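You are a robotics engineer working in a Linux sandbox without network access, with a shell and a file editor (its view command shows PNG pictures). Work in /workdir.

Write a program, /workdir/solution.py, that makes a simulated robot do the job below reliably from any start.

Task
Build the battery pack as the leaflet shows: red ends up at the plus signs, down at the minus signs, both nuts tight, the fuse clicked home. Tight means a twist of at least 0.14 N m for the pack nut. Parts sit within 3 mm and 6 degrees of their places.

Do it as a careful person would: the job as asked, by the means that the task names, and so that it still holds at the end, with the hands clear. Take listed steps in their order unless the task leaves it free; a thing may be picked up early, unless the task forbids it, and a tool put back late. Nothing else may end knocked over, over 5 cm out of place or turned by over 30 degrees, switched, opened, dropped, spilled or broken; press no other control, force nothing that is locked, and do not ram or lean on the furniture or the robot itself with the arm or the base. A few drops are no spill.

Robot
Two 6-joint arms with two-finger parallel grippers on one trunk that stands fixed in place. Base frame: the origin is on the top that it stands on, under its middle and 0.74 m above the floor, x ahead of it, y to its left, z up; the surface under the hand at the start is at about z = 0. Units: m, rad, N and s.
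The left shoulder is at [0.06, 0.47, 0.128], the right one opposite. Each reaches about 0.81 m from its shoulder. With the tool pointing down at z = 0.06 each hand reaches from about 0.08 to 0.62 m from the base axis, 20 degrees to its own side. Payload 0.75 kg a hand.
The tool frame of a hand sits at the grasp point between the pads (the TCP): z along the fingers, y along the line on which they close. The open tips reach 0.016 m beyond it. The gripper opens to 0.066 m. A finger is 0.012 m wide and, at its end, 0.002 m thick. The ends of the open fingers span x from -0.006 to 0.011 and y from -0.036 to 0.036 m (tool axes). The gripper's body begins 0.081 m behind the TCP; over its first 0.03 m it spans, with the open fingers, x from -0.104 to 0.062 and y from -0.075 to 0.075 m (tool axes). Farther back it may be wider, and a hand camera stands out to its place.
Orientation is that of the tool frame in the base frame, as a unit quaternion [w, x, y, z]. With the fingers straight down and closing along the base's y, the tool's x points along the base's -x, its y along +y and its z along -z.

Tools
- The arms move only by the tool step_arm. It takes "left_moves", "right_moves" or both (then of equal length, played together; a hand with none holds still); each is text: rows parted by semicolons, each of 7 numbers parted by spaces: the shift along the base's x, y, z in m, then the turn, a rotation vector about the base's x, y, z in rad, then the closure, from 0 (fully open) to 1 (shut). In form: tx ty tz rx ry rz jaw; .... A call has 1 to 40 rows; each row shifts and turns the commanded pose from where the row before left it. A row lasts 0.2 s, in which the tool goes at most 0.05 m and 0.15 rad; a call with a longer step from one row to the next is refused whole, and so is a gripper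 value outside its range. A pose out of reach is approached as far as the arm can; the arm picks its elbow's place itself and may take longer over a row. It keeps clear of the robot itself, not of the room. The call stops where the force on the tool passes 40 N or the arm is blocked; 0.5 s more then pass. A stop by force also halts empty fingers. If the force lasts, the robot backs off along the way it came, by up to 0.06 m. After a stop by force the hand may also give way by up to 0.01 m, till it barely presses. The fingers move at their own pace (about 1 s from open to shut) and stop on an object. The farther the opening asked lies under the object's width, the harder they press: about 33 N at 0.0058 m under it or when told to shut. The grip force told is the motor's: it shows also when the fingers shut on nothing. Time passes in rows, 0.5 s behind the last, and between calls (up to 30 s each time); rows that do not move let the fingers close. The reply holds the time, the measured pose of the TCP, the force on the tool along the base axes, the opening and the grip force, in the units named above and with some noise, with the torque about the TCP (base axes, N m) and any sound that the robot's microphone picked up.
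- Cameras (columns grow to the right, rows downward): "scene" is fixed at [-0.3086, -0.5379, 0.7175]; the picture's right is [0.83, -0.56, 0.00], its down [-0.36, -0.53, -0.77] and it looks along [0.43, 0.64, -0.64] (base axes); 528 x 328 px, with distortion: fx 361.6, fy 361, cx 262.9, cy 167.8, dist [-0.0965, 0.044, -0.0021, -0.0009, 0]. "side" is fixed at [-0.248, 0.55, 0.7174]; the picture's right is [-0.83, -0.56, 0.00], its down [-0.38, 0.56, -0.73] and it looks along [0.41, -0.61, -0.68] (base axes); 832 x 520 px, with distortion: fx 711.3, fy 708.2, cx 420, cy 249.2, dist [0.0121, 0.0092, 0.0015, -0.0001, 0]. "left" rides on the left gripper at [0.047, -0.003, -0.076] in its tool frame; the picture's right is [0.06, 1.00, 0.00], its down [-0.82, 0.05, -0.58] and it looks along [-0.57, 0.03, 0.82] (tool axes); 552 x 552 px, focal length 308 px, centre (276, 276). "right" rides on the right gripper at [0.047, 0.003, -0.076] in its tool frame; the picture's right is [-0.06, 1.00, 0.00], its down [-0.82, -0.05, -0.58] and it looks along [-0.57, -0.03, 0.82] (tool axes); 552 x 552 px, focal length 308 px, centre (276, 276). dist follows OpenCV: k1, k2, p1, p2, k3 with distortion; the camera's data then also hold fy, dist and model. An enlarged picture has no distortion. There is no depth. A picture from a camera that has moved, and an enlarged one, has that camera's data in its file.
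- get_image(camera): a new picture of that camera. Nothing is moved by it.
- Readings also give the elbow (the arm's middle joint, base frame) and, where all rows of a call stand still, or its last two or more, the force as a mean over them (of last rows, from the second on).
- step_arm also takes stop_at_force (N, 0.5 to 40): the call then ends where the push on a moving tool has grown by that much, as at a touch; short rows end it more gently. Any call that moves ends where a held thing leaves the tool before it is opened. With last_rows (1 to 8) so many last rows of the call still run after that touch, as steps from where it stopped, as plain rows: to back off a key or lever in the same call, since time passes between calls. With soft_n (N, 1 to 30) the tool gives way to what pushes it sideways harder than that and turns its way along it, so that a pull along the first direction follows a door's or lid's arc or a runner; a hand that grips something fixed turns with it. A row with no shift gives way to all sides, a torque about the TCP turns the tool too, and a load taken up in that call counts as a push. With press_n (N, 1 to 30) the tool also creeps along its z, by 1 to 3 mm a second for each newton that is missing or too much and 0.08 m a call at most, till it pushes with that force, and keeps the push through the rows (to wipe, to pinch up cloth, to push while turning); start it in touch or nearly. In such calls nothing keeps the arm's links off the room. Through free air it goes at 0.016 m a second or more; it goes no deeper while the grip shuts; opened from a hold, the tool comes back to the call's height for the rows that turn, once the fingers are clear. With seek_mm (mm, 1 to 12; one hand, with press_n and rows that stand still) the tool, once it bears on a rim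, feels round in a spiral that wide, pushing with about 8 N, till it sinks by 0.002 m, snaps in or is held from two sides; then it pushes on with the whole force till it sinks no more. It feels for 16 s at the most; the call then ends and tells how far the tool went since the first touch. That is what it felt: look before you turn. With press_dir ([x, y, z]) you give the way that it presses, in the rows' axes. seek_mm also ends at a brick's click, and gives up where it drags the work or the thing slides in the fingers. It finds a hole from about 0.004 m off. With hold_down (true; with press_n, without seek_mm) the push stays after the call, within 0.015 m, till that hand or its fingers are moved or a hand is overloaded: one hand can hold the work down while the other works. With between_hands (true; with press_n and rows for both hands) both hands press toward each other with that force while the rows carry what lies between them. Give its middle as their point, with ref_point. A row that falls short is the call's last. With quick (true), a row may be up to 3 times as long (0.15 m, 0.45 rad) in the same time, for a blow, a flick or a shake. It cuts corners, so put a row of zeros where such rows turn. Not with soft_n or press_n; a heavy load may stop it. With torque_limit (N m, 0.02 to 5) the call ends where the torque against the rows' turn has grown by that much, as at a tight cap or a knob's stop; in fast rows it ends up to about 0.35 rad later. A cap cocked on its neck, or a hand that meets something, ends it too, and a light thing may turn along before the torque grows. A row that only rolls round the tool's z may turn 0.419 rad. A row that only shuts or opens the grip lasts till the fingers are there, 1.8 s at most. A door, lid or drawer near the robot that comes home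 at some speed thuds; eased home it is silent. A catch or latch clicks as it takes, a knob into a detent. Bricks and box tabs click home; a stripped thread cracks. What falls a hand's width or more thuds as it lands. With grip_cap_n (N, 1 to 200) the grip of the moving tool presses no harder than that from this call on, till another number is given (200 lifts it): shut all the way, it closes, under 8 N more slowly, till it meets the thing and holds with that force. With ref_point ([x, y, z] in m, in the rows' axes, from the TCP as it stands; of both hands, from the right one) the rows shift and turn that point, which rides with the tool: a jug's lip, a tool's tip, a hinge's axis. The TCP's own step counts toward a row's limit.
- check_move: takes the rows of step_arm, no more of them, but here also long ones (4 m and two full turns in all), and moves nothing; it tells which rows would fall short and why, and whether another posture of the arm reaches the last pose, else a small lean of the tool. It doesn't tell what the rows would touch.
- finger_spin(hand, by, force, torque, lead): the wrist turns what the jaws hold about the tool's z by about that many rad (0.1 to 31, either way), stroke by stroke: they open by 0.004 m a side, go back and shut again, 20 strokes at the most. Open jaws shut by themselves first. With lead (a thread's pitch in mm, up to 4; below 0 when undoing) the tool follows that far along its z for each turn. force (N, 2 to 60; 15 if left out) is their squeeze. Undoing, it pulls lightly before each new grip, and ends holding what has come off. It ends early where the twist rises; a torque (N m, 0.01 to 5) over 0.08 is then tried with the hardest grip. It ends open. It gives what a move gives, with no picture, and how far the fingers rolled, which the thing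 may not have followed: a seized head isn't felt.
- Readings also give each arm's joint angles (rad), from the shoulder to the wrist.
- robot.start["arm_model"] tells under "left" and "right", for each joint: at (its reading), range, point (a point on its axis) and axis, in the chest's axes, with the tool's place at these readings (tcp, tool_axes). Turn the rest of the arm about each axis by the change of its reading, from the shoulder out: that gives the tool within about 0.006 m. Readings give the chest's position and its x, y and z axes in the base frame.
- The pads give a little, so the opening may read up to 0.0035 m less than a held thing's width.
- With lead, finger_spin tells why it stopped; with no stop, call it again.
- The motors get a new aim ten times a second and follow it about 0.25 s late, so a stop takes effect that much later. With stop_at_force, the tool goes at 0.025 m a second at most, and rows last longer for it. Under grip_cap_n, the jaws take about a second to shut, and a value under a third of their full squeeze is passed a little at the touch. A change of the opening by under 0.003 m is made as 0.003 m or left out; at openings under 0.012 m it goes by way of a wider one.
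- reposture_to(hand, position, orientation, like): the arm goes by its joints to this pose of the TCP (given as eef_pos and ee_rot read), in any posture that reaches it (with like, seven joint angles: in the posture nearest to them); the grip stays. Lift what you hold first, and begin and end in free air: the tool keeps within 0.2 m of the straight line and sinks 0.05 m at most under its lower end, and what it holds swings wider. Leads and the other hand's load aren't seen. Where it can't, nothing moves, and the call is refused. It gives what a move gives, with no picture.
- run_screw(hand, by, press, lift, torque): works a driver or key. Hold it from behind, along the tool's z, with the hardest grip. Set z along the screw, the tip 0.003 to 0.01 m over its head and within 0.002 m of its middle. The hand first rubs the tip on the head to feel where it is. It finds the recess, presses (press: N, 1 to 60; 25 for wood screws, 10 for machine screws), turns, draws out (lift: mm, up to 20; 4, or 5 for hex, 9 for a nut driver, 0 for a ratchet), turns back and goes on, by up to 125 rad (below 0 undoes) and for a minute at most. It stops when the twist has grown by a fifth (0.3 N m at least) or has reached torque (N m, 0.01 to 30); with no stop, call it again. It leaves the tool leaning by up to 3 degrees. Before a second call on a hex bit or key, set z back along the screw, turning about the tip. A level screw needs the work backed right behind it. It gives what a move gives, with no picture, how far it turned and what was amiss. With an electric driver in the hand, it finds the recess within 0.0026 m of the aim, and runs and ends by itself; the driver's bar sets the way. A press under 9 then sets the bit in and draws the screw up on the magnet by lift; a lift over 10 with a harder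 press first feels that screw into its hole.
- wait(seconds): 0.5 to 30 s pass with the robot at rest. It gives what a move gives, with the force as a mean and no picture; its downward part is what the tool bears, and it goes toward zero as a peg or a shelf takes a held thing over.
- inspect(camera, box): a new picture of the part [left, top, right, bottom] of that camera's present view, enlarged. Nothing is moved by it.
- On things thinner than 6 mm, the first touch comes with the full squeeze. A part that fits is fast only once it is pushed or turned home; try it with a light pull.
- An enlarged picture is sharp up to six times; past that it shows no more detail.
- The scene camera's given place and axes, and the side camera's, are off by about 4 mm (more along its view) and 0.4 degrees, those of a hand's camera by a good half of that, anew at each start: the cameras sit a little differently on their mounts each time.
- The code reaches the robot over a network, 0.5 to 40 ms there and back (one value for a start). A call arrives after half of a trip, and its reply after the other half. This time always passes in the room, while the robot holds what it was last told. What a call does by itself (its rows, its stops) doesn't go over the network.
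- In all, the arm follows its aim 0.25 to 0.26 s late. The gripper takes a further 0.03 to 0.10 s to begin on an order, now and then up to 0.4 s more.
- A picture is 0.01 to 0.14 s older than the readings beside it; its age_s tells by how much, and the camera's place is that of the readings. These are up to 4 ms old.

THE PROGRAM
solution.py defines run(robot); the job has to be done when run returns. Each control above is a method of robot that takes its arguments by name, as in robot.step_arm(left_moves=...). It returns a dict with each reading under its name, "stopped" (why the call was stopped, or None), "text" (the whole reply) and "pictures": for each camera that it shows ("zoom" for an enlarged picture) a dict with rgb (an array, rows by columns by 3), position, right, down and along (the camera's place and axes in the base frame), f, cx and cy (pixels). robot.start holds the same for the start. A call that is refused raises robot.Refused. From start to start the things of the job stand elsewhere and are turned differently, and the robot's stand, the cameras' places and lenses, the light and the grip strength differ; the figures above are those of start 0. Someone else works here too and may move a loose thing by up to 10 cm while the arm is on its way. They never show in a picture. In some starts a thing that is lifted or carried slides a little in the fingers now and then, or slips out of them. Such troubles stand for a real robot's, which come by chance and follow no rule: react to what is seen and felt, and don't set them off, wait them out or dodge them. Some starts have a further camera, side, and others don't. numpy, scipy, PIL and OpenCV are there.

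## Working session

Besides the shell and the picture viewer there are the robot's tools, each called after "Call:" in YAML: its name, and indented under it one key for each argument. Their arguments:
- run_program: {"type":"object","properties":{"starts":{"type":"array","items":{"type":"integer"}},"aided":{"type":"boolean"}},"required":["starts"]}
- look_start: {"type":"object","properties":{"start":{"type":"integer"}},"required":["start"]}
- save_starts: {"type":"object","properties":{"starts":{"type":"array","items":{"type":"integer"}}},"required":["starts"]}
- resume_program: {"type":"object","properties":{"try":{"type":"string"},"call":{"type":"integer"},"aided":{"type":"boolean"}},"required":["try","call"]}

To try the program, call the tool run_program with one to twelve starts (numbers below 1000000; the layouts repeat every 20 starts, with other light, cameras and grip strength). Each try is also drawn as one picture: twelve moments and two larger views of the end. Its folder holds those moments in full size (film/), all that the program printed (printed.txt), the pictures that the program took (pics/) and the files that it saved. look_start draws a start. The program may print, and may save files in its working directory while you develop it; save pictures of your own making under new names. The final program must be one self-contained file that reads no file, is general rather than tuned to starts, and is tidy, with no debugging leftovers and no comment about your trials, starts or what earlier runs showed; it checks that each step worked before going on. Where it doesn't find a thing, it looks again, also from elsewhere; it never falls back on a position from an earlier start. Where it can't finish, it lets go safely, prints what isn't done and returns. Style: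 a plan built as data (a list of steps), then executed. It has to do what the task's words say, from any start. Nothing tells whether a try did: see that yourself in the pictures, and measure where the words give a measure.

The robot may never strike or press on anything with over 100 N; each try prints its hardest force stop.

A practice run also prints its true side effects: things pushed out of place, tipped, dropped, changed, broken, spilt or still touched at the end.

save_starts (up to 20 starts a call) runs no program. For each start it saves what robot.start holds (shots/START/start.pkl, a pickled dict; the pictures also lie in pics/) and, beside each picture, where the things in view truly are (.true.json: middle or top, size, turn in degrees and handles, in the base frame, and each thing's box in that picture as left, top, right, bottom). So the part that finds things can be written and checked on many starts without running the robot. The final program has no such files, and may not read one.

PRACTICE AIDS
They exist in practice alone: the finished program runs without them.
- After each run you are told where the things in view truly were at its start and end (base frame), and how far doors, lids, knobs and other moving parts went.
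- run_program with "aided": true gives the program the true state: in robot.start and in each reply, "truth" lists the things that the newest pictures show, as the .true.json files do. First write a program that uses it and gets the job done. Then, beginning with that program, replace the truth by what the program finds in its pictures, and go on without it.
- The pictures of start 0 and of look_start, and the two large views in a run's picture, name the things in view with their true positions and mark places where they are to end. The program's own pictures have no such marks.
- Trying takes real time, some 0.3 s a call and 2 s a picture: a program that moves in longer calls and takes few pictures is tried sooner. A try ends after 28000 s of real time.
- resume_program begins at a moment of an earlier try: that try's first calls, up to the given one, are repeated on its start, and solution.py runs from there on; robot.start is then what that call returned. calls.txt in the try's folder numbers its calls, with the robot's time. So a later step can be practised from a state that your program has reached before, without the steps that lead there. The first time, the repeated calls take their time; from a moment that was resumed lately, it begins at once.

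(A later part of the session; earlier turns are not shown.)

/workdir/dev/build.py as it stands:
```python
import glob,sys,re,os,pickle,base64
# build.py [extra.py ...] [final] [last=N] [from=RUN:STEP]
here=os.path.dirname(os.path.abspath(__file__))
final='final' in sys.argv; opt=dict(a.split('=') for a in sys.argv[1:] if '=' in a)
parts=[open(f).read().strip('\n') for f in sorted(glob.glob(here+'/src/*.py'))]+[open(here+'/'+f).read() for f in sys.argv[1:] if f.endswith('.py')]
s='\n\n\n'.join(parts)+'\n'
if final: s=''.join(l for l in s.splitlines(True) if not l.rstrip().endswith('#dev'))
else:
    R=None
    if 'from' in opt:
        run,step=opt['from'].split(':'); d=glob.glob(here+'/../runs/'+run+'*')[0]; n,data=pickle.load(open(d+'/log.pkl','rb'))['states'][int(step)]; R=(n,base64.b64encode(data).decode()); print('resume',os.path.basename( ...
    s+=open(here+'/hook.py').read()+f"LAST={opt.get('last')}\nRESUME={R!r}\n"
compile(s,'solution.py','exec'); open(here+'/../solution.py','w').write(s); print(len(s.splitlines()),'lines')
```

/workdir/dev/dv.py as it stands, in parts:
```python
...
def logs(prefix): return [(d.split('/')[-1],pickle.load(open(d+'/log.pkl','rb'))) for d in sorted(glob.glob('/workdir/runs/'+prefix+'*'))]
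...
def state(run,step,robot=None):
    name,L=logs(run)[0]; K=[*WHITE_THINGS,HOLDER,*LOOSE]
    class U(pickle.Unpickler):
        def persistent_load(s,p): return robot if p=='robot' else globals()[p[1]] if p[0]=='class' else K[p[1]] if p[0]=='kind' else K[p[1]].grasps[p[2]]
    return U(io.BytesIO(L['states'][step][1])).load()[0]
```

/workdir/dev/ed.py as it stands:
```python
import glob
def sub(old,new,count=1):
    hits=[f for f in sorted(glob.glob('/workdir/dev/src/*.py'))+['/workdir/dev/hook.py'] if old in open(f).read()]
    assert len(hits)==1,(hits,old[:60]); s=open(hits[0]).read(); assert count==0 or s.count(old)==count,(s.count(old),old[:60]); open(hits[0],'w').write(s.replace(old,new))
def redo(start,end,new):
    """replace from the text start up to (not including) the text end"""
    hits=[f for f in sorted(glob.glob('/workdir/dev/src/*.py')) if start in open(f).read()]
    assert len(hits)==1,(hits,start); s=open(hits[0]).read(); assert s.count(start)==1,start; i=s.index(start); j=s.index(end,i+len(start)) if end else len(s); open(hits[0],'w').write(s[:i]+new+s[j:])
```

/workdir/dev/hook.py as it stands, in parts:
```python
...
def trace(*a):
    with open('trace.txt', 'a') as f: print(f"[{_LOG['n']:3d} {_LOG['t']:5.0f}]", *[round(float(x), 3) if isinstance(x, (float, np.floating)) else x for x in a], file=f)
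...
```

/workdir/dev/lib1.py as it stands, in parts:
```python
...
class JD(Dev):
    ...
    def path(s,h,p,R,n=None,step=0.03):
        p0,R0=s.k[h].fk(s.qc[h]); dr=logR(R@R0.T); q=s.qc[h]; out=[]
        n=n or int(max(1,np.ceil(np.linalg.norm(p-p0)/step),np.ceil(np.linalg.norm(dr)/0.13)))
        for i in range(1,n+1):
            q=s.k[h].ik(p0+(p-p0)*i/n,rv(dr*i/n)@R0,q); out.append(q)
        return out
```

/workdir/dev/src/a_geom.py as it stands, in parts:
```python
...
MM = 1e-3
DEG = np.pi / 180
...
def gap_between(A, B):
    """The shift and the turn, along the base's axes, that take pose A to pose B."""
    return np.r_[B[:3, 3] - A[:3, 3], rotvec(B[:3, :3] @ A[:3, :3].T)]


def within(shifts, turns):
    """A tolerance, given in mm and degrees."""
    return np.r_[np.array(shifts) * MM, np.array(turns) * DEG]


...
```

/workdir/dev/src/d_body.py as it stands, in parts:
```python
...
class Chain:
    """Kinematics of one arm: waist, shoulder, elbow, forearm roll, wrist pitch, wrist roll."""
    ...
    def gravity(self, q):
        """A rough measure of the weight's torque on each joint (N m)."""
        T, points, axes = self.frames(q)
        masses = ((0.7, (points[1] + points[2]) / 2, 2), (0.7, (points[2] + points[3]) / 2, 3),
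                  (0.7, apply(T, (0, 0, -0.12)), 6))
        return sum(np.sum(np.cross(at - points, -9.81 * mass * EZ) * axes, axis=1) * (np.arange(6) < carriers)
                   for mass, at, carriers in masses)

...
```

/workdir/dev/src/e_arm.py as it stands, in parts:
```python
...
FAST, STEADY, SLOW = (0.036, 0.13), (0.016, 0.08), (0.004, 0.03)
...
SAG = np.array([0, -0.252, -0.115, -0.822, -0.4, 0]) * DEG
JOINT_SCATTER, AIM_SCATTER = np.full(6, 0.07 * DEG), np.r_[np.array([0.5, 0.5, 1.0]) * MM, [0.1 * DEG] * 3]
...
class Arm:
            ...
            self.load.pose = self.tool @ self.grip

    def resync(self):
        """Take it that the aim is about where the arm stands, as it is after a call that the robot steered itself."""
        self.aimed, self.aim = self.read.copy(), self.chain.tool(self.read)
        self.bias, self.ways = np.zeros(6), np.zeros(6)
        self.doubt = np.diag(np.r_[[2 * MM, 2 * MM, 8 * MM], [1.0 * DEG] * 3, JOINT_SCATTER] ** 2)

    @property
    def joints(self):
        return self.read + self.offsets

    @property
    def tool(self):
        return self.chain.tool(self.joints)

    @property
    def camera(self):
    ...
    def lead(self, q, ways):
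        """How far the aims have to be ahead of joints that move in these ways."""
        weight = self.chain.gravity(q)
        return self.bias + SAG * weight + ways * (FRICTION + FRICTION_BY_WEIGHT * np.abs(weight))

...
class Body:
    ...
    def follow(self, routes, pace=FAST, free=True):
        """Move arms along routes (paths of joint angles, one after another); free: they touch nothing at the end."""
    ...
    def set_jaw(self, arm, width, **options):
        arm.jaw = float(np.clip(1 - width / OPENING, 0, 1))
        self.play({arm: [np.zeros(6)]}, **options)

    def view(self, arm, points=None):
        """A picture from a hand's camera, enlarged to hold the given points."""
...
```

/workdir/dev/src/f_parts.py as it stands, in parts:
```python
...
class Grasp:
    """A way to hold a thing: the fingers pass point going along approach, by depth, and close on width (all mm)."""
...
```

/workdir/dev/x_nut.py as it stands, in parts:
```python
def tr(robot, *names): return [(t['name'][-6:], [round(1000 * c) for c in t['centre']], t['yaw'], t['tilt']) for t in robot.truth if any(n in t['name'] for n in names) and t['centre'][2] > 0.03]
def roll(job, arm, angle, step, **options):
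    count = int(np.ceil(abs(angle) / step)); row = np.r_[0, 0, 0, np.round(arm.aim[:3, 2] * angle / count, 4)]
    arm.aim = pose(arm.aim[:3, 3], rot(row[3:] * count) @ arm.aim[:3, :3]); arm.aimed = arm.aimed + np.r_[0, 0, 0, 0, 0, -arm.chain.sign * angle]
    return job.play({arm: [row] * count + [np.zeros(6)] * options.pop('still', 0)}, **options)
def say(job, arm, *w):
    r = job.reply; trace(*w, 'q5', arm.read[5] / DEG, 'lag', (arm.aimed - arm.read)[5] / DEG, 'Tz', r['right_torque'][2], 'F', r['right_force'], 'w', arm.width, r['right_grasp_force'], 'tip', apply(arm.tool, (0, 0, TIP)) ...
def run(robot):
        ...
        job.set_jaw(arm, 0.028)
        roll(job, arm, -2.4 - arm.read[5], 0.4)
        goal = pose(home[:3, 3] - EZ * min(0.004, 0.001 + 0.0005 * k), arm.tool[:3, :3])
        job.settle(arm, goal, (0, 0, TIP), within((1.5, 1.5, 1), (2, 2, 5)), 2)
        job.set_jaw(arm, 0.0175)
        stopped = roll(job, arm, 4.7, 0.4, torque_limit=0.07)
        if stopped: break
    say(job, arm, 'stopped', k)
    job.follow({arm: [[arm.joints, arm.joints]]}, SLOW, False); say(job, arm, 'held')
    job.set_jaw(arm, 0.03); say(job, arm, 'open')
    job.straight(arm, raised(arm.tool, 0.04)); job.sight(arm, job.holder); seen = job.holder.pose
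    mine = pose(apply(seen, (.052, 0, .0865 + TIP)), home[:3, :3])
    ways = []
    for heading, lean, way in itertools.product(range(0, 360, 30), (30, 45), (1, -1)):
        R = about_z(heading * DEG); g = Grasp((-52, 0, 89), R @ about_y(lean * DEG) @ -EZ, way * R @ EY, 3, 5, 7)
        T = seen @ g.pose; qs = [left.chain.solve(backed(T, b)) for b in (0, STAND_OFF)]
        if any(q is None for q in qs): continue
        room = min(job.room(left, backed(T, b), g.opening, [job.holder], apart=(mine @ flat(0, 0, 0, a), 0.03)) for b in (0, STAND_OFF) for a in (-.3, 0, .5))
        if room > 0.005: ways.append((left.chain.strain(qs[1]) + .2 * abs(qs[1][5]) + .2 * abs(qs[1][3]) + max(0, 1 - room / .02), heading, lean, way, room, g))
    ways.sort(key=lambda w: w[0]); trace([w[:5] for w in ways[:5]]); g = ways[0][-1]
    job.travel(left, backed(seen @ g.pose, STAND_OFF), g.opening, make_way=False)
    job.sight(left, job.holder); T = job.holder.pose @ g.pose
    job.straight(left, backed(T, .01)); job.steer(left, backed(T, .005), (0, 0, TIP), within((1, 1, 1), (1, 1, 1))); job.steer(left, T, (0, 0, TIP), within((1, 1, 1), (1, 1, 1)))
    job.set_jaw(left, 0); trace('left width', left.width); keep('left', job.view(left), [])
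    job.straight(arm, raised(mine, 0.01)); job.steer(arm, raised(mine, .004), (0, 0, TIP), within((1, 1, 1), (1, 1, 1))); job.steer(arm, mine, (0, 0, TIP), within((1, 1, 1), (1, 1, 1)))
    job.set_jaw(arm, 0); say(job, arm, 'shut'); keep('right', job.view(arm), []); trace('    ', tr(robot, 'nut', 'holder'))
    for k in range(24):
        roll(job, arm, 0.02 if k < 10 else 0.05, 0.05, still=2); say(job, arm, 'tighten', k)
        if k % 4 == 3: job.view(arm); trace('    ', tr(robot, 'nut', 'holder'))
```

```bash
cd /workdir/dev; sed -n '/stopped/,$p' ../runs/018_start2/trace.txt | cut -c1-195
```

```text
[323   595]    >> step_arm stopped in row 8 (right hand): the torque grew by the amount asked; the commanded pose is now the measured one ['stopped in row 8 (right hand): the torque grew by the a
[323   595] stopped 8 q5 15.309 lag 0.0 Tz -0.04 F [0.6, 2.0, 0.4] w 0.019 8.5 tip [242.86 -21.48  85.14]
[324   596] held q5 15.184 lag 0.125 Tz 0.04 F [2.6, 6.4, -3.9] w 0.019 8.5 tip [242.77 -21.56  85.42]
[325   597] open q5 15.187 lag 0.122 Tz 0.0 F [2.6, 5.6, -1.6] w 0.03 0.0 tip [242.79 -21.63  86.03]
[327   599]   sight holder 0.767 348 moved [-0.06 -1.18  0.55  0.25  0.55 -4.41] [200.35   8.37   0.85]
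[327   599] []
[327   599] real 153.13 cpu 3.546
```

```bash
cd /workdir/dev; cat > t38.py <<'EOF'
exec(open('dv.py').read())
for run in ('015_start0','015_start2'):
    job=state(run,0)
    for a in job.arms:
        g=gap_between(a.chain.tool(a.read),a.chain.tool(a.read+a.lead(a.read,0))); print(a.side,g[:3]/MM,a.tool[:3,:3].T@g[3:]/DEG)
name,L=logs('018')[0]
for g in L['lags'][-1:]: print(g['n'],g['ways'],(g['read']+g['lead']-g['aimed'])/DEG,(g['lead'])/DEG, Chain('right').gravity(g['read'])*SAG/DEG)
EOF
python t38.py
python - <<'EOF'
import sys; sys.path.insert(0,'/workdir/dev')
from ed import *
redo("    def resync(self):","    @property\n    def joints",'''    def resync(self):
        """Take it that the aim just holds the arm where it stands, as it does after a call that the robot steered."""
        self.bias, self.ways = np.zeros(6), np.zeros(6)
        self.aimed = self.read + self.lead(self.joints, self.ways)
        self.aim = self.chain.tool(self.aimed)
        self.doubt = np.diag(np.r_[within((1.5, 1.5, 4), (0.5, 0.5, 0.5)), JOINT_SCATTER] ** 2)

''')
s=open('/workdir/dev/x_nut.py').read().replace("(.052, 0, .0865","(-.052, 0, .0865").replace("Grasp((-52, 0, 89)","Grasp((52, 0, 89)").replace("job.follow({arm: [[arm.joints, arm.joints]]}, SLOW, False); say(job, arm, 'held')","pass")
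open('/workdir/dev/x_nut.py','w').write(s)
EOF
python build.py x_nut.py from=015_start2:12
```

```text
left [-1.61  1.2   6.19] [ 0.7  -0.94  0.  ]
right [-1.51 -2.27 18.39] [-1.79 -1.19 -0.  ]
left [-1.55  1.21  7.35] [ 0.8  -1.02 -0.  ]
right [-0.87 -1.15 13.64] [-1.45 -1.11  0.  ]
326 [ 0. -1. -1.  0.  1. -0.] [ 0.05 -0.85 -0.62 -0.14  0.21 -0.11] [ 0.   -2.71 -0.74 -0.    0.2   0.  ] [ 0.   -1.53 -0.36  0.01 -0.02  0.  ]
resume 015_start2 call 286
1812 lines
```

Call:
resume_program:
  try: "015_start2"
  call: 286
  aided: true

```text
start 2: the program ran to its end; ended at 645 s after 82 calls; force stops 0; side effects: pack holder is still touched; pack board is still touched; pack thumb nut1 is still touched; picture: runs/019_start2/film.png
truly, at the start (base frame, m): cell holder middle [0.198, -0.002, 0.047], turned 127.0 degrees; pack cell middle [0.103, 0.239, 0.037], turned 16.0 degrees; pack cell middle [0.176, 0.278, 0.037], turned 32.0 degrees; pack cell middle [0.133, 0.278, 0.037], turned -139.0 degrees; pack cell middle [0.201, 0.11, 0.033], turned -128.0 degrees; pack cell middle [0.102, 0.179, 0.037], turned -79.0 degrees; pack cell middle [0.224, 0.145, 0.037], turned 25.0 degrees; contact plate middle [0.25, -0.19, 0.009], turned -90.0 degrees; protection board middle [0.205, -0.284, 0.013], turned 110.0 degrees; blade fuse middle [0.118, -0.24, 0.014], turned -90.0 degrees; pack nut middle [0.16, -0.14, 0.011], turned 171.0 degrees; pack nut middle [0.118, -0.185, 0.011], turned -90.0 degrees; battery pack leaflet middle [0.427, 0.024, 0.133], turned -93.0 degrees; lid tray middle [0.19, -0.19, 0.008], turned -90.0 degrees; cell tray middle [0.17, 0.205, 0.009], turned -90.0 degrees
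truly, at the end (base frame, m): cell holder middle [0.2, 0.009, 0.047], turned 139.0 degrees; pack cell middle [0.208, 0.018, 0.042], turned -83.0 degrees; pack cell middle [0.227, 0.002, 0.041], turned 5.0 degrees; pack cell middle [0.19, 0.034, 0.042], turned 125.0 degrees; pack cell middle [0.193, 0.0, 0.042], turned -123.0 degrees; pack cell middle [0.174, 0.016, 0.042], turned 67.0 degrees; pack cell middle [0.21, -0.016, 0.041], turned -32.0 degrees; contact plate middle [0.201, 0.009, 0.074], turned -41.0 degrees; protection board middle [0.201, 0.009, 0.085], turned 139.0 degrees; blade fuse middle [0.118, -0.24, 0.014], turned -90.0 degrees; pack nut middle [0.16, -0.14, 0.011], turned 171.0 degrees; pack nut middle [0.239, -0.025, 0.088], turned -13.0 degrees; cell tray middle [0.17, 0.205, 0.009], turned -90.0 degrees; battery pack leaflet middle [0.427, 0.024, 0.133], turned -93.0 degrees; lid tray middle [0.19, -0.19, 0.008], turned -90.0 degrees
```

```bash
cd /workdir/dev; sed -n '/stopped/,$p' ../runs/019_start2/trace.txt | cut -c1-165
```

```text
[323   596]    >> step_arm stopped in row 8 (right hand): the torque grew by the amount asked; the commanded pose is now the measured one ['stopped in row 8 (right h
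[323   596] stopped 8 q5 15.715 lag 0.0 Tz -0.06 F [0.2, 0.4, -0.1] w 0.019 9.0 tip [242.74 -22.08  85.34]
[324   597] open q5 15.05 lag 0.665 Tz -0.02 F [1.2, 3.9, 1.4] w 0.03 0.1 tip [242.64 -22.08  85.33]
[326   598]   sight holder 0.738 282 moved [-0.45 -1.74  0.48  0.35  0.44 -3.65] [199.95   7.81   0.79]
[326   598] [(np.float64(0.6398201958975358), 0, 45, 1, 0.017323554100135502)]
[328   608]   sight holder 0.692 261 moved [-0.47 -2.13  1.31  0.05 -0.14  0.09] [199.48   5.69   2.1 ]
[330   611]      steer [ 1.12  1.51  0.83  0.   -0.19  0.18]
[331   612]      steer [ 0.48 -0.06  1.12 -0.08  0.09 -0.08]
[332   613] left width 0.004
[335   616]      steer [ 0.35  0.38  1.51 -0.18  0.08 -0.25]
[336   618]      steer [ 0.08  0.08 -0.67 -0.38  0.14 -0.18]
[337   618] shut q5 -0.669 lag 0.124 Tz -0.02 F [1.4, 2.5, 0.8] w 0.019 33.2 tip [238.72 -27.02  87.15]
[338   618]      [('holder', [200, 10, 47], 139.0, 0), ('ck nut', [239, -24, 89], 37.0, 0)]
[339   620] tighten 0 q5 -0.074 lag 0.674 Tz 0.04 F [2.3, 4.0, 2.8] w 0.019 33.5 tip [238.7  -27.02  87.17]
[340   621] tighten 1 q5 1.096 lag 0.651 Tz 0.08 F [1.6, 4.1, 4.3] w 0.019 33.0 tip [238.82 -27.09  87.19]
[341   622] tighten 2 q5 2.336 lag 0.557 Tz 0.03 F [2.0, 4.9, 3.4] w 0.019 32.2 tip [238.85 -27.09  87.2 ]
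[342   623] tighten 3 q5 3.636 lag 0.403 Tz 0.07 F [2.5, 3.0, 4.1] w 0.019 33.1 tip [238.89 -27.11  87.17]
[343   623]      [('holder', [200, 10, 47], 139.0, 0), ('ck nut', [239, -25, 89], 33.0, 0)]
[344   624] tighten 4 q5 4.818 lag 0.367 Tz 0.05 F [0.6, 4.1, 1.9] w 0.019 33.3 tip [238.98 -27.22  87.16]
[345   625] tighten 5 q5 6.071 lag 0.26 Tz 0.08 F [0.8, 1.8, 1.4] w 0.019 33.5 tip [238.93 -27.2   87.18]
[346   626] tighten 6 q5 7.127 lag 0.349 Tz 0.04 F [1.3, 2.3, 0.2] w 0.019 33.2 tip [238.98 -27.31  87.16]
[347   627] tighten 7 q5 8.432 lag 0.19 Tz 0.07 F [1.2, 2.8, 1.7] w 0.019 32.6 tip [239.   -27.31  87.17]
[348   627]      [('holder', [200, 10, 47], 139.0, 0), ('ck nut', [239, -25, 89], 28.0, 0)]
[349   628] tighten 8 q5 9.389 lag 0.379 Tz 0.07 F [1.7, 3.6, 1.6] w 0.019 33.1 tip [239.   -27.39  87.19]
[350   630] tighten 9 q5 10.237 lag 0.677 Tz 0.05 F [-1.7, -1.7, -0.4] w 0.019 33.0 tip [239.1  -27.51  87.18]
[351   631] tighten 10 q5 13.307 lag 0.472 Tz 0.06 F [0.8, 2.3, -0.3] w 0.019 33.4 tip [239.07 -27.65  87.2 ]
[352   632] tighten 11 q5 15.808 lag 0.836 Tz 0.07 F [-1.5, -1.4, -0.3] w 0.019 33.3 tip [238.98 -28.    87.39]
[353   632]      [('holder', [200, 9, 47], 139.0, 0), ('ck nut', [239, -25, 89], 21.0, 0)]
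[354   633] tighten 12 q5 18.927 lag 0.581 Tz 0.09 F [-1.4, -1.5, -0.3] w 0.019 33.5 tip [238.99 -27.98  87.38]
[355   634] tighten 13 q5 21.437 lag 0.936 Tz 0.09 F [-0.8, -2.2, -0.6] w 0.019 33.3 tip [238.99 -28.11  87.36]
[356   635] tighten 14 q5 24.53 lag 0.708 Tz 0.05 F [0.4, 1.3, 0.2] w 0.019 33.7 tip [239.11 -28.09  87.37]
[357   636] tighten 15 q5 27.412 lag 0.691 Tz 0.1 F [-0.8, 0.7, 1.4] w 0.019 33.2 tip [239.09 -28.2   87.38]
[358   636]      [('holder', [200, 9, 47], 139.0, 0), ('ck nut', [239, -25, 88], 10.0, 0)]
[359   638] tighten 16 q5 30.033 lag 0.935 Tz 0.06 F [-0.7, -1.4, -0.5] w 0.019 32.6 tip [239.09 -28.21  87.38]
[360   639] tighten 17 q5 33.127 lag 0.705 Tz 0.04 F [-1.2, -0.7, -0.1] w 0.019 33.3 tip [239.19 -28.28  87.3 ]
[361   640] tighten 18 q5 36.038 lag 0.659 Tz 0.04 F [2.1, 4.5, 6.3] w 0.019 32.9 tip [239.18 -28.23  87.28]
[362   641] tighten 19 q5 38.719 lag 0.843 Tz 0.05 F [-2.5, -4.6, -0.8] w 0.019 33.0 tip [239.23 -28.43  87.26]
[363   641]      [('holder', [200, 9, 47], 139.0, 0), ('ck nut', [239, -25, 88], -2.0, 0)]
[364   642] tighten 20 q5 41.617 lag 0.81 Tz 0.12 F [2.1, 5.3, 6.2] w 0.019 32.6 tip [239.23 -28.32  87.27]
[365   643] tighten 21 q5 44.421 lag 0.87 Tz 0.12 F [0.0, 1.6, 3.2] w 0.019 33.0 tip [239.34 -28.36  87.26]
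[366   644] tighten 22 q5 46.989 lag 1.167 Tz 0.07 F [-1.8, -3.9, -0.4] w 0.019 32.8 tip [239.35 -28.51  87.27]
[367   645] tighten 23 q5 50.095 lag 0.926 Tz 0.07 F [0.6, 1.8, 3.2] w 0.019 32.9 tip [239.36 -28.47  87.25]
[368   645]      [('holder', [200, 9, 47], 139.0, 0), ('ck nut', [239, -25, 88], -13.0, 0)]
[368   645] real 311.694 cpu 5.447
```

```bash
cd /workdir/dev; python - <<'EOF'
s=open('/workdir/dev/x_nut.py').read()
s=s[:s.index("    for k in range(24):")]+'''    for k in range(44):
        if arm.read[5] > 2.3:
            job.set_jaw(arm, 0.03); roll(job, arm, -2.3, 0.2, still=2); job.set_jaw(arm, 0); trace('regrip')
        roll(job, arm, 0.15, 0.075, still=1); say(job, arm, 'tighten', k)
        if k % 4 == 3: job.view(arm); trace('    ', tr(robot, 'nut', 'holder'))
'''
open('/workdir/dev/x_nut.py','w').write(s)
EOF
python build.py x_nut.py from=015_start2:12
```

```text
resume 015_start2 call 286
1814 lines
```

Call:
resume_program:
  try: "015_start2"
  call: 286
  aided: true

```text
start 2: the program ran to its end; ended at 682 s after 113 calls; force stops 0; side effects: pack holder is still touched; picture: runs/020_start2/film.png
truly, at the start (base frame, m): cell holder middle [0.198, -0.002, 0.047], turned 127.0 degrees; pack cell middle [0.103, 0.239, 0.037], turned 16.0 degrees; pack cell middle [0.176, 0.278, 0.037], turned 32.0 degrees; pack cell middle [0.133, 0.278, 0.037], turned -139.0 degrees; pack cell middle [0.201, 0.11, 0.033], turned -128.0 degrees; pack cell middle [0.102, 0.179, 0.037], turned -79.0 degrees; pack cell middle [0.224, 0.145, 0.037], turned 25.0 degrees; contact plate middle [0.25, -0.19, 0.009], turned -90.0 degrees; protection board middle [0.205, -0.284, 0.013], turned 110.0 degrees; blade fuse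 middle [0.118, -0.24, 0.014], turned -90.0 degrees; pack nut middle [0.16, -0.14, 0.011], turned 171.0 degrees; pack nut middle [0.118, -0.185, 0.011], turned -90.0 degrees; battery pack leaflet middle [0.427, 0.024, 0.133], turned -93.0 degrees; lid tray middle [0.19, -0.19, 0.008], turned -90.0 degrees; cell tray middle [0.17, 0.205, 0.009], turned -90.0 degrees
truly, at the end (base frame, m): cell holder middle [0.196, 0.006, 0.047], turned 128.0 degrees; pack cell middle [0.205, 0.013, 0.042], turned -93.0 degrees; pack cell middle [0.22, -0.006, 0.041], turned -6.0 degrees; pack cell middle [0.191, 0.032, 0.042], turned 114.0 degrees; pack cell middle [0.187, -0.002, 0.042], turned -133.0 degrees; pack cell middle [0.172, 0.017, 0.042], turned 57.0 degrees; pack cell middle [0.201, -0.02, 0.042], turned -42.0 degrees; contact plate middle [0.196, 0.006, 0.074], turned -52.0 degrees; protection board middle [0.197, 0.005, 0.085], turned 128.0 degrees; blade fuse middle [0.118, -0.24, 0.014], turned -90.0 degrees; pack nut middle [0.16, -0.14, 0.011], turned 171.0 degrees; pack nut middle [0.228, -0.035, 0.089], turned -49.0 degrees; battery pack leaflet middle [0.427, 0.024, 0.133], turned -93.0 degrees; cell tray middle [0.17, 0.205, 0.009], turned -90.0 degrees; lid tray middle [0.19, -0.19, 0.008], turned -90.0 degrees
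```

```bash
cd /workdir/dev; sed -n '/shut/,$p' ../runs/020_start2/trace.txt | sed 's/ F \[.*//' | cut -c1-165
```

```text
[337   621] shut q5 -0.678 lag 0.003 Tz 0.02
[338   621]      [('holder', [200, 11, 47], 138.0, 0), ('ck nut', [239, -24, 89], 35.0, 0)]
[339   622] tighten 0 q5 7.422 lag 0.497 Tz 0.1
[340   623] tighten 1 q5 16.026 lag 0.487 Tz 0.1
[341   624] tighten 2 q5 24.195 lag 0.913 Tz 0.13
[342   626] tighten 3 q5 32.89 lag 0.812 Tz 0.11
[343   626]      [('holder', [200, 11, 47], 138.0, 0), ('ck nut', [239, -24, 89], 7.0, 0)]
[344   627] tighten 4 q5 41.499 lag 0.798 Tz 0.09
[345   628] tighten 5 q5 50.074 lag 0.817 Tz 0.13
[346   629] tighten 6 q5 58.35 lag 1.135 Tz 0.15
[347   630] tighten 7 q5 66.801 lag 1.279 Tz 0.21
[348   630]      [('holder', [201, 11, 47], 138.0, 0), ('ck nut', [239, -24, 88], -13.0, 0)]
[349   631] tighten 8 q5 75.232 lag 1.442 Tz 0.21
[350   632] tighten 9 q5 83.743 lag 1.525 Tz 0.21
[351   634] tighten 10 q5 92.453 lag 1.41 Tz 0.14
[352   635] tighten 11 q5 101.209 lag 1.249 Tz 0.17
[353   635]      [('holder', [201, 11, 47], 138.0, 0), ('ck nut', [239, -24, 88], -27.0, 0)]
[354   636] tighten 12 q5 110.819 lag 0.233 Tz 0.01
[355   637] tighten 13 q5 119.108 lag 0.538 Tz 0.01
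[356   638] tighten 14 q5 127.705 lag 0.535 Tz 0.0
[357   639] tighten 15 q5 135.292 lag 1.543 Tz 0.22
[358   639]      [('holder', [201, 9, 47], 135.0, 0), ('ck nut', [238, -27, 88], -32.0, 0)]
[361   644] regrip
[362   646] tighten 16 q5 12.245 lag 1.404 Tz 0.15
[363   647] tighten 17 q5 21.114 lag 1.129 Tz 0.16
[364   648] tighten 18 q5 29.107 lag 1.731 Tz 0.23
[365   649] tighten 19 q5 37.8 lag 1.632 Tz 0.19
[366   649]      [('holder', [201, 9, 47], 135.0, 0), ('ck nut', [238, -27, 88], -38.0, 0)]
[367   650] tighten 20 q5 46.43 lag 1.596 Tz 0.23
[368   651] tighten 21 q5 55.344 lag 1.277 Tz 0.08
[369   652] tighten 22 q5 63.309 lag 1.906 Tz 0.31
[370   654] tighten 23 q5 71.905 lag 1.904 Tz 0.29
[371   654]      [('holder', [201, 9, 47], 135.0, 0), ('ck nut', [238, -27, 88], -42.0, 0)]
[372   655] tighten 24 q5 81.022 lag 1.381 Tz 0.2
[373   656] tighten 25 q5 89.63 lag 1.368 Tz 0.14
[374   657] tighten 26 q5 98.799 lag 0.793 Tz 0.07
[375   658]    >> step_arm stopped in row 3 (right hand): the held thing left the tool; the commanded pose is now the measured one ['stopped in row 3 (right hand): t
[375   658] tighten 27 q5 107.046 lag 0.0 Tz -0.03
[376   658]      [('holder', [202, 12, 47], 139.0, 0), ('ck nut', [241, -22, 88], -39.0, 0)]
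[377   659] tighten 28 q5 115.54 lag 0.1 Tz 0.04
[378   660] tighten 29 q5 123.7 lag 0.535 Tz 0.07
[379   662] tighten 30 q5 132.124 lag 0.705 Tz 0.02
[382   667] regrip
[383   668] tighten 31 q5 9.391 lag 0.252 Tz 0.03
[384   668]      [('holder', [196, 5, 47], 129.0, 0), ('ck nut', [229, -35, 89], -49.0, 0)]
[385   669] tighten 32 q5 18.302 lag -0.065 Tz -0.02
[386   670] tighten 33 q5 26.916 lag -0.084 Tz 0.0
[387   672] tighten 34 q5 35.408 lag 0.018 Tz 0.01
[388   673] tighten 35 q5 44.138 lag -0.118 Tz 0.0
[389   673]      [('holder', [196, 6, 47], 128.0, 0), ('ck nut', [228, -35, 89], -49.0, 0)]
[390   674] tighten 36 q5 52.733 lag -0.118 Tz 0.0
[391   675] tighten 37 q5 61.299 lag -0.09 Tz 0.05
[392   676] tighten 38 q5 69.417 lag 0.387 Tz 0.0
[393   677] tighten 39 q5 77.697 lag 0.701 Tz 0.04
[394   677]      [('holder', [196, 6, 47], 128.0, 0), ('ck nut', [228, -35, 89], -49.0, 0)]
[395   678] tighten 40 q5 86.52 lag 0.472 Tz 0.04
[396   680] tighten 41 q5 95.305 lag 0.281 Tz 0.04
[397   681] tighten 42 q5 103.729 lag 0.452 Tz 0.03
[398   682] tighten 43 q5 112.433 lag 0.343 Tz -0.02
[399   682]      [('holder', [196, 6, 47], 128.0, 0), ('ck nut', [228, -35, 89], -49.0, 0)]
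[399   682] real 445.416 cpu 5.553
```

```bash
cd /workdir/dev; wc -l src/*.py *.py; cat src/a_geom.py src/b_shape.py
```

```text
   111 src/a_geom.py
   222 src/b_shape.py
   157 src/c_fit.py
   119 src/d_body.py
   297 src/e_arm.py
   144 src/f_parts.py
   131 src/g_scene.py
   198 src/h_work.py
   239 src/i_hands.py
    72 src/j_job.py
    13 build.py
    57 dv.py
    13 e1.py
    98 e2.py
   122 e3.py
    35 e4.py
    32 e5.py
    31 e6.py
    13 e7.py
     8 ed.py
    61 hook.py
    46 kin.py
    43 lib0.py
    90 lib1.py
    11 mont.py
    11 rel.py
    13 show.py
    24 t1.py
    49 t10.py
    44 t11.py
    15 t12.py
     6 t13.py
    31 t14.py
     7 t15.py
    24 t16.py
    27 t17.py
     9 t18.py
    15 t19.py
    14 t2.py
    21 t20.py
     7 t21.py
    23 t22.py
     7 t23.py
     9 t24.py
     7 t25.py
     7 t26.py
    30 t27.py
    20 t28.py
     7 t3.py
    20 t30.py
    21 t31.py
     8 t32.py
    10 t33.py
    19 t34.py
    17 t35.py
     4 t36.py
     6 t37.py
     7 t38.py
    18 t4.py
    14 t5.py
    34 t6.py
    34 t7.py
    30 t8.py
    12 t9.py
    15 tile.py
     7 tr.py
     8 tri.py
    16 v.py
    42 x_nut.py
    24 x_step.py
  3156 total
import copy
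import itertools

import cv2
import numpy as np
from scipy.spatial import ConvexHull
from scipy.spatial.transform import Rotation

MM = 1e-3
DEG = np.pi / 180
EX, EY, EZ = np.eye(3)


# ---------------------------------------------------------------- geometry

def rot(vector):
    return cv2.Rodrigues(np.array(vector, float))[0]


def rotvec(matrix):
    return Rotation.from_matrix(matrix).as_rotvec()


def pose(position=(0, 0, 0), matrix=np.eye(3)):
    T = np.eye(4)
    T[:3, :3], T[:3, 3] = matrix, position
    return T


def flat(x, y, z=0.0, yaw=0.0):
    return pose((x, y, z), rot(yaw * EZ))


def inv(T):
    return pose(-T[:3, :3].T @ T[:3, 3], T[:3, :3].T)


def apply(T, points):
    return np.asarray(points, float) @ T[:3, :3].T + T[:3, 3]


def nudge(six):
    return pose(six[:3], rot(six[3:]))


def six_of(T):
    return np.r_[T[:3, 3], rotvec(T[:3, :3])]


def gap_between(A, B):
    """The shift and the turn, along the base's axes, that take pose A to pose B."""
    return np.r_[B[:3, 3] - A[:3, 3], rotvec(B[:3, :3] @ A[:3, :3].T)]


def within(shifts, turns):
    """A tolerance, given in mm and degrees."""
    return np.r_[np.array(shifts) * MM, np.array(turns) * DEG]


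def twists(T, points, axes):
    """How a frame shifts and turns, along its own axes, when it is turned about each of these lines."""
    return np.vstack([T[:3, :3].T @ np.cross(axes, T[:3, 3] - points).T, T[:3, :3].T @ np.transpose(axes)])


def carried(T):
    """How a frame at T shifts and turns, along its own axes, with a nudge of the frame that carries it."""
    return np.hstack([np.vstack([T[:3, :3].T, np.zeros((3, 3))]), twists(T, np.zeros(3), np.eye(3))])


def shifted(T, shift):
    return pose(T[:3, 3] + shift, T[:3, :3])


def unit(v):
    return np.asarray(v, float) / max(np.linalg.norm(v), 1e-12)


def norm(v):
    return float(np.linalg.norm(v))


def wrap(angle):
    return (angle + np.pi) % (2 * np.pi) - np.pi


def yaw_of(T):
    return float(np.arctan2(T[1, 0], T[0, 0]))


def angle_between(a, b):
    return float(np.arccos(np.clip(unit(a) @ unit(b), -1, 1)))


def swing(a, b):
    """The least rotation that takes direction a to direction b."""
    axis = np.cross(a, b)
    if norm(axis) < 1e-9:
        axis = np.cross(a, EX if abs(unit(a)[0]) < 0.9 else EY)
    return rot(unit(axis) * angle_between(a, b))


def between(A, B, share):
    turn = rotvec(B[:3, :3] @ A[:3, :3].T)
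    return pose(A[:3, 3] + share * (B[:3, 3] - A[:3, 3]), rot(share * turn) @ A[:3, :3])


def fingers_down(yaw):
    """Tool axes with the fingers down and the hand's camera looking along yaw."""
    return rot(yaw * EZ) @ np.diag([-1.0, 1.0, -1.0])


# ---------------------------------------------------------------- shapes: their edges, what they hide, their room

# A paint is a mix of red, green and blue that is higher on a surface than around it.
RED = (1.0, -0.6, -0.45)
GREEN = (-0.7, 1.0, -0.6)
BLUE = (-0.6, -0.5, 1.0)
ORANGE = (1.0, -0.1, -0.9)
YELLOW = (0.5, 0.3, -0.9)
RED_RIM = (1.0, -0.3, -0.3)
BLUE_RIM = (-0.4, 0.0, 1.0)
DARK = (-0.2, -0.5, -0.2)
WHITE = (0.5, -0.2, 0.3)
NOT_BLUE = (0.6, 0.4, -0.9)
NOT_GREEN = (0.7, -1.0, 0.15)
ANY = (0.0, 0.0, 0.0)
NO_EDGE = np.zeros((0, 12))


def minus(paint):
    return tuple(-c for c in paint)


def straight_edge(a, b, inward, paint, gap):
    """Rows of point, tangent, inward direction and paint."""
    a, b = np.array(a, float), np.array(b, float)
    count = max(1, int(round(norm(b - a) / gap)))
    points = a + np.outer((np.arange(count) + 0.5) / count, b - a)
    return np.hstack([points, np.tile(np.r_[unit(b - a), inward, paint], (count, 1))])


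def round_edge(x, y, z, radius, paint, gap):
    count = max(12, int(round(2 * np.pi * radius / gap)))
    turn = (np.arange(count) + 0.5) * 2 * np.pi / count
    out = np.c_[np.cos(turn), np.sin(turn), np.zeros(count)]
    return np.hstack([out * radius + (x, y, z), np.cross(EZ, out), -out, np.tile(paint, (count, 1))])


class Mark:
    """Edges without a body: they show wherever nothing hides them, and only to an eye that they are facing."""

    solid = False

    def __init__(self, rows, facing=None):
        self.rows, self.facing = rows, facing

    def edges(self, eye):
        return self.rows if self.facing is None or unit(eye - self.rows[0, :3]) @ self.facing > 0.2 else NO_EDGE


class Solid:
    """The convex hull of some corners (mm). Without foot, the edges that it stands on, in its shadow, are left out."""

    solid = True

    def __init__(self, corners, paint=None, gap=3.0, foot=True):
        hull = ConvexHull(np.array(corners) * MM)
        self.corners, self.triangles = hull.points, hull.points[hull.simplices]
        self.faces = np.unique(hull.equations.round(9), axis=0)
        rims = [np.zeros((0, 18))]
        for i, j in ((i, j) for i, near in enumerate(hull.neighbors) for j in near if paint and i < j):
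            one, other = hull.equations[[i, j], :3]
            if norm(one - other) > 1e-6 and (foot or one[2] + other[2] > -1e-6):
                ends = hull.points[np.intersect1d(hull.simplices[i], hull.simplices[j])]
                rows = straight_edge(*ends, -one - other, paint, gap * MM)
                rims.append(np.hstack([rows, np.tile(np.r_[one, other], (len(rows), 1))]))
        self.rims = np.vstack(rims)

    def edges(self, eye):
        one, other = (np.sum((eye - self.rims[:, :3]) * self.rims[:, k:k + 3], axis=1) > 0 for k in (12, 15))
        return self.rims[one != other, :12]

    def hides(self, points, eye):
        height = points @ self.faces[:, :3].T + self.faces[:, 3] + 1e-4
        rate = (eye - points) @ self.faces[:, :3].T
        cross = -height / np.where(np.abs(rate) < 1e-12, 1e-12, rate)
        return np.where(rate < 0, cross, 0).max(1) < np.where(rate >= 0, cross, 1).min(1)

    def distance(self, points):
        return (points @ self.faces[:, :3].T + self.faces[:, 3]).max(1)

    def skin(self, gap):
        points = []
        for triangle in self.triangles:
            count = int(np.linalg.norm(triangle - np.roll(triangle, 1, axis=0), axis=1).max() / gap) + 1
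            shares = [(i, j, count - i - j) for i in range(count + 1) for j in range(count + 1 - i)]
            points.append(np.array(shares) @ triangle / count)
        points = np.vstack([self.corners, *points])
        return points[np.unique((points / gap).round(), axis=0, return_index=True)[1]]


class Rod:
    """A cylinder along the part's z (mm); ends names the ends whose outline shows."""

    solid = True

    def __init__(self, x, y, zs, radius, paint=None, ends=(0, 1), gap=2.0):
        self.at, self.zs, self.radius = np.array([x, y]) * MM, np.array(zs) * MM, radius * MM
        self.paint, self.ends, self.gap = paint, ends, gap * MM
        self.corners = np.array(list(itertools.product((x - radius, x + radius), (y - radius, y + radius), zs))) * MM

    def edges(self, eye):
        if self.paint is None:
            return NO_EDGE
        rows, to_eye = [NO_EDGE], eye[:2] - self.at
        if norm(to_eye) > 1.3 * self.radius:
            for side in (-1, 1):
                turn = np.arctan2(to_eye[1], to_eye[0]) + side * np.arccos(self.radius / norm(to_eye))
                out = np.array([np.cos(turn), np.sin(turn)])
                ends = [np.r_[self.at + self.radius * out, z] for z in self.zs]
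                rows.append(straight_edge(*ends, np.r_[-out, 0], self.paint, self.gap))
        for end in self.ends:
            ring = round_edge(*self.at, self.zs[end], self.radius, self.paint, self.gap)
            wall_shows = np.sum((ring[:, :3] - eye) * ring[:, 6:9], axis=1) > 0
            face_shows = (eye[2] - self.zs[end]) * (2 * end - 1) > 0
            ring[:, 8] = 1 - 2 * end
            rows.append(ring[wall_shows != face_shows])
        return np.vstack(rows)

    def hides(self, points, eye):
        way, off = eye - points, points[:, :2] - self.at
        way[np.abs(way) < 1e-9] = 1e-9
        a, b = np.sum(way[:, :2] ** 2, axis=1), np.sum(way[:, :2] * off, axis=1)
        root = b * b - a * (np.sum(off ** 2, axis=1) - (self.radius - 1e-4) ** 2)
        half = np.sqrt(np.maximum(root, 0))
        z0, z1 = (self.zs[0] + 1e-4 - points[:, 2]) / way[:, 2], (self.zs[1] - 1e-4 - points[:, 2]) / way[:, 2]
        enter = np.maximum.reduce([(-b - half) / a, np.minimum(z0, z1), np.zeros(len(a))])
        leave = np.minimum.reduce([(-b + half) / a, np.maximum(z0, z1), np.ones(len(a))])
        return (root > 0) & (enter < leave)

    def distance(self, points):
        out = np.linalg.norm(points[:, :2] - self.at, axis=1) - self.radius
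        return np.maximum.reduce([out, self.zs[0] - points[:, 2], points[:, 2] - self.zs[1]])

    def skin(self, gap):
        levels = np.linspace(*self.zs, int(np.ptp(self.zs) / gap) + 2)
        return np.vstack([round_edge(*self.at, z, self.radius, ANY, gap)[:, :3] for z in levels])


def box(xs, ys, zs, *look, **more):
    return Solid(list(itertools.product(xs, ys, zs)), *look, **more)


def bevelled(xs, ys, zs, bevel, *look, **more):
    spans = np.array([xs, ys, zs], float)
    return Solid([corner for axis in np.eye(3)
                  for corner in itertools.product(*(spans + np.outer(1 - axis, (bevel, -bevel))))], *look, **more)


def disc(x, y, z, radius, paint, gap=2.0):
    return Mark(round_edge(x * MM, y * MM, z * MM, radius * MM, paint, gap * MM))


def band(z, radius, paint):
    """A border round a cylinder, with the paint above it."""
    rows = round_edge(0, 0, z * MM, radius * MM, paint, 1.5 * MM)
    rows[:, 6:9] = EZ
    return Mark(rows)


def polygon(corners, paint, gap, facing=None):
    corners = np.array(corners) * MM
    return Mark(np.vstack([straight_edge(a, b, unit(corners.mean(0) - (a + b) / 2), paint, gap * MM)
                           for a, b in zip(corners, np.roll(corners, -1, axis=0))]), facing)


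def patch(xs, ys, z, paint, gap=2.0):
    return polygon([(xs[0], ys[0], z), (xs[1], ys[0], z), (xs[1], ys[1], z), (xs[0], ys[1], z)], paint, gap)


class Shape:
    """Pieces in one frame."""

    def __init__(self, *pieces):
        self.pieces, self.solids = pieces, [piece for piece in pieces if piece.solid]
        self.corners = np.vstack([piece.corners for piece in self.solids] or [np.zeros(3)])
        self.middle = (self.corners.min(0) + self.corners.max(0)) / 2
        self.radius = np.linalg.norm(self.corners - self.middle, axis=1).max()

    def edges(self, eye):
        rows = np.vstack([piece.edges(eye) for piece in self.pieces])
        return rows[~self.hides(rows[:, :3], eye)]

    def hides(self, points, eye):
        hidden, way = np.zeros(len(points), bool), points - eye
        off = np.linalg.norm(np.cross(way, self.middle - eye), axis=1)
        near = np.flatnonzero(off <= self.radius * np.linalg.norm(way, axis=1))
        for piece in self.solids if len(near) else ():
            hidden[near] |= piece.hides(points[near], eye)
        return hidden

    def distance(self, points):
        """How far each point is from the shape, at the least."""
        distance = np.linalg.norm(points - self.middle, axis=1) - self.radius
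        near = np.flatnonzero(distance < 0.03)
        if len(near):
            distance[near] = np.min([piece.distance(points[near]) for piece in self.solids], axis=0)
        return distance

    def skin(self, gap):
        return np.vstack([piece.skin(gap) for piece in self.solids])


class Placed:
    """A shape as a piece of another one; unless it is shown, it only hides things and takes room."""

    solid = True

    def __init__(self, shape, T, shown):
        self.shape, self.pose, self.back, self.shown = shape, T, inv(T), shown
        self.corners = apply(T, shape.corners)

    def edges(self, eye):
        if not self.shown:
            return NO_EDGE
        rows, turn = self.shape.edges(apply(self.back, eye)), self.back[:3, :3]
        return np.hstack([apply(self.pose, rows[:, :3]), rows[:, 3:6] @ turn, rows[:, 6:9] @ turn, rows[:, 9:]])

    def hides(self, points, eye):
        return self.shape.hides(apply(self.back, points), apply(self.back, eye))

    def distance(self, points):
        return self.shape.distance(apply(self.back, points))
```

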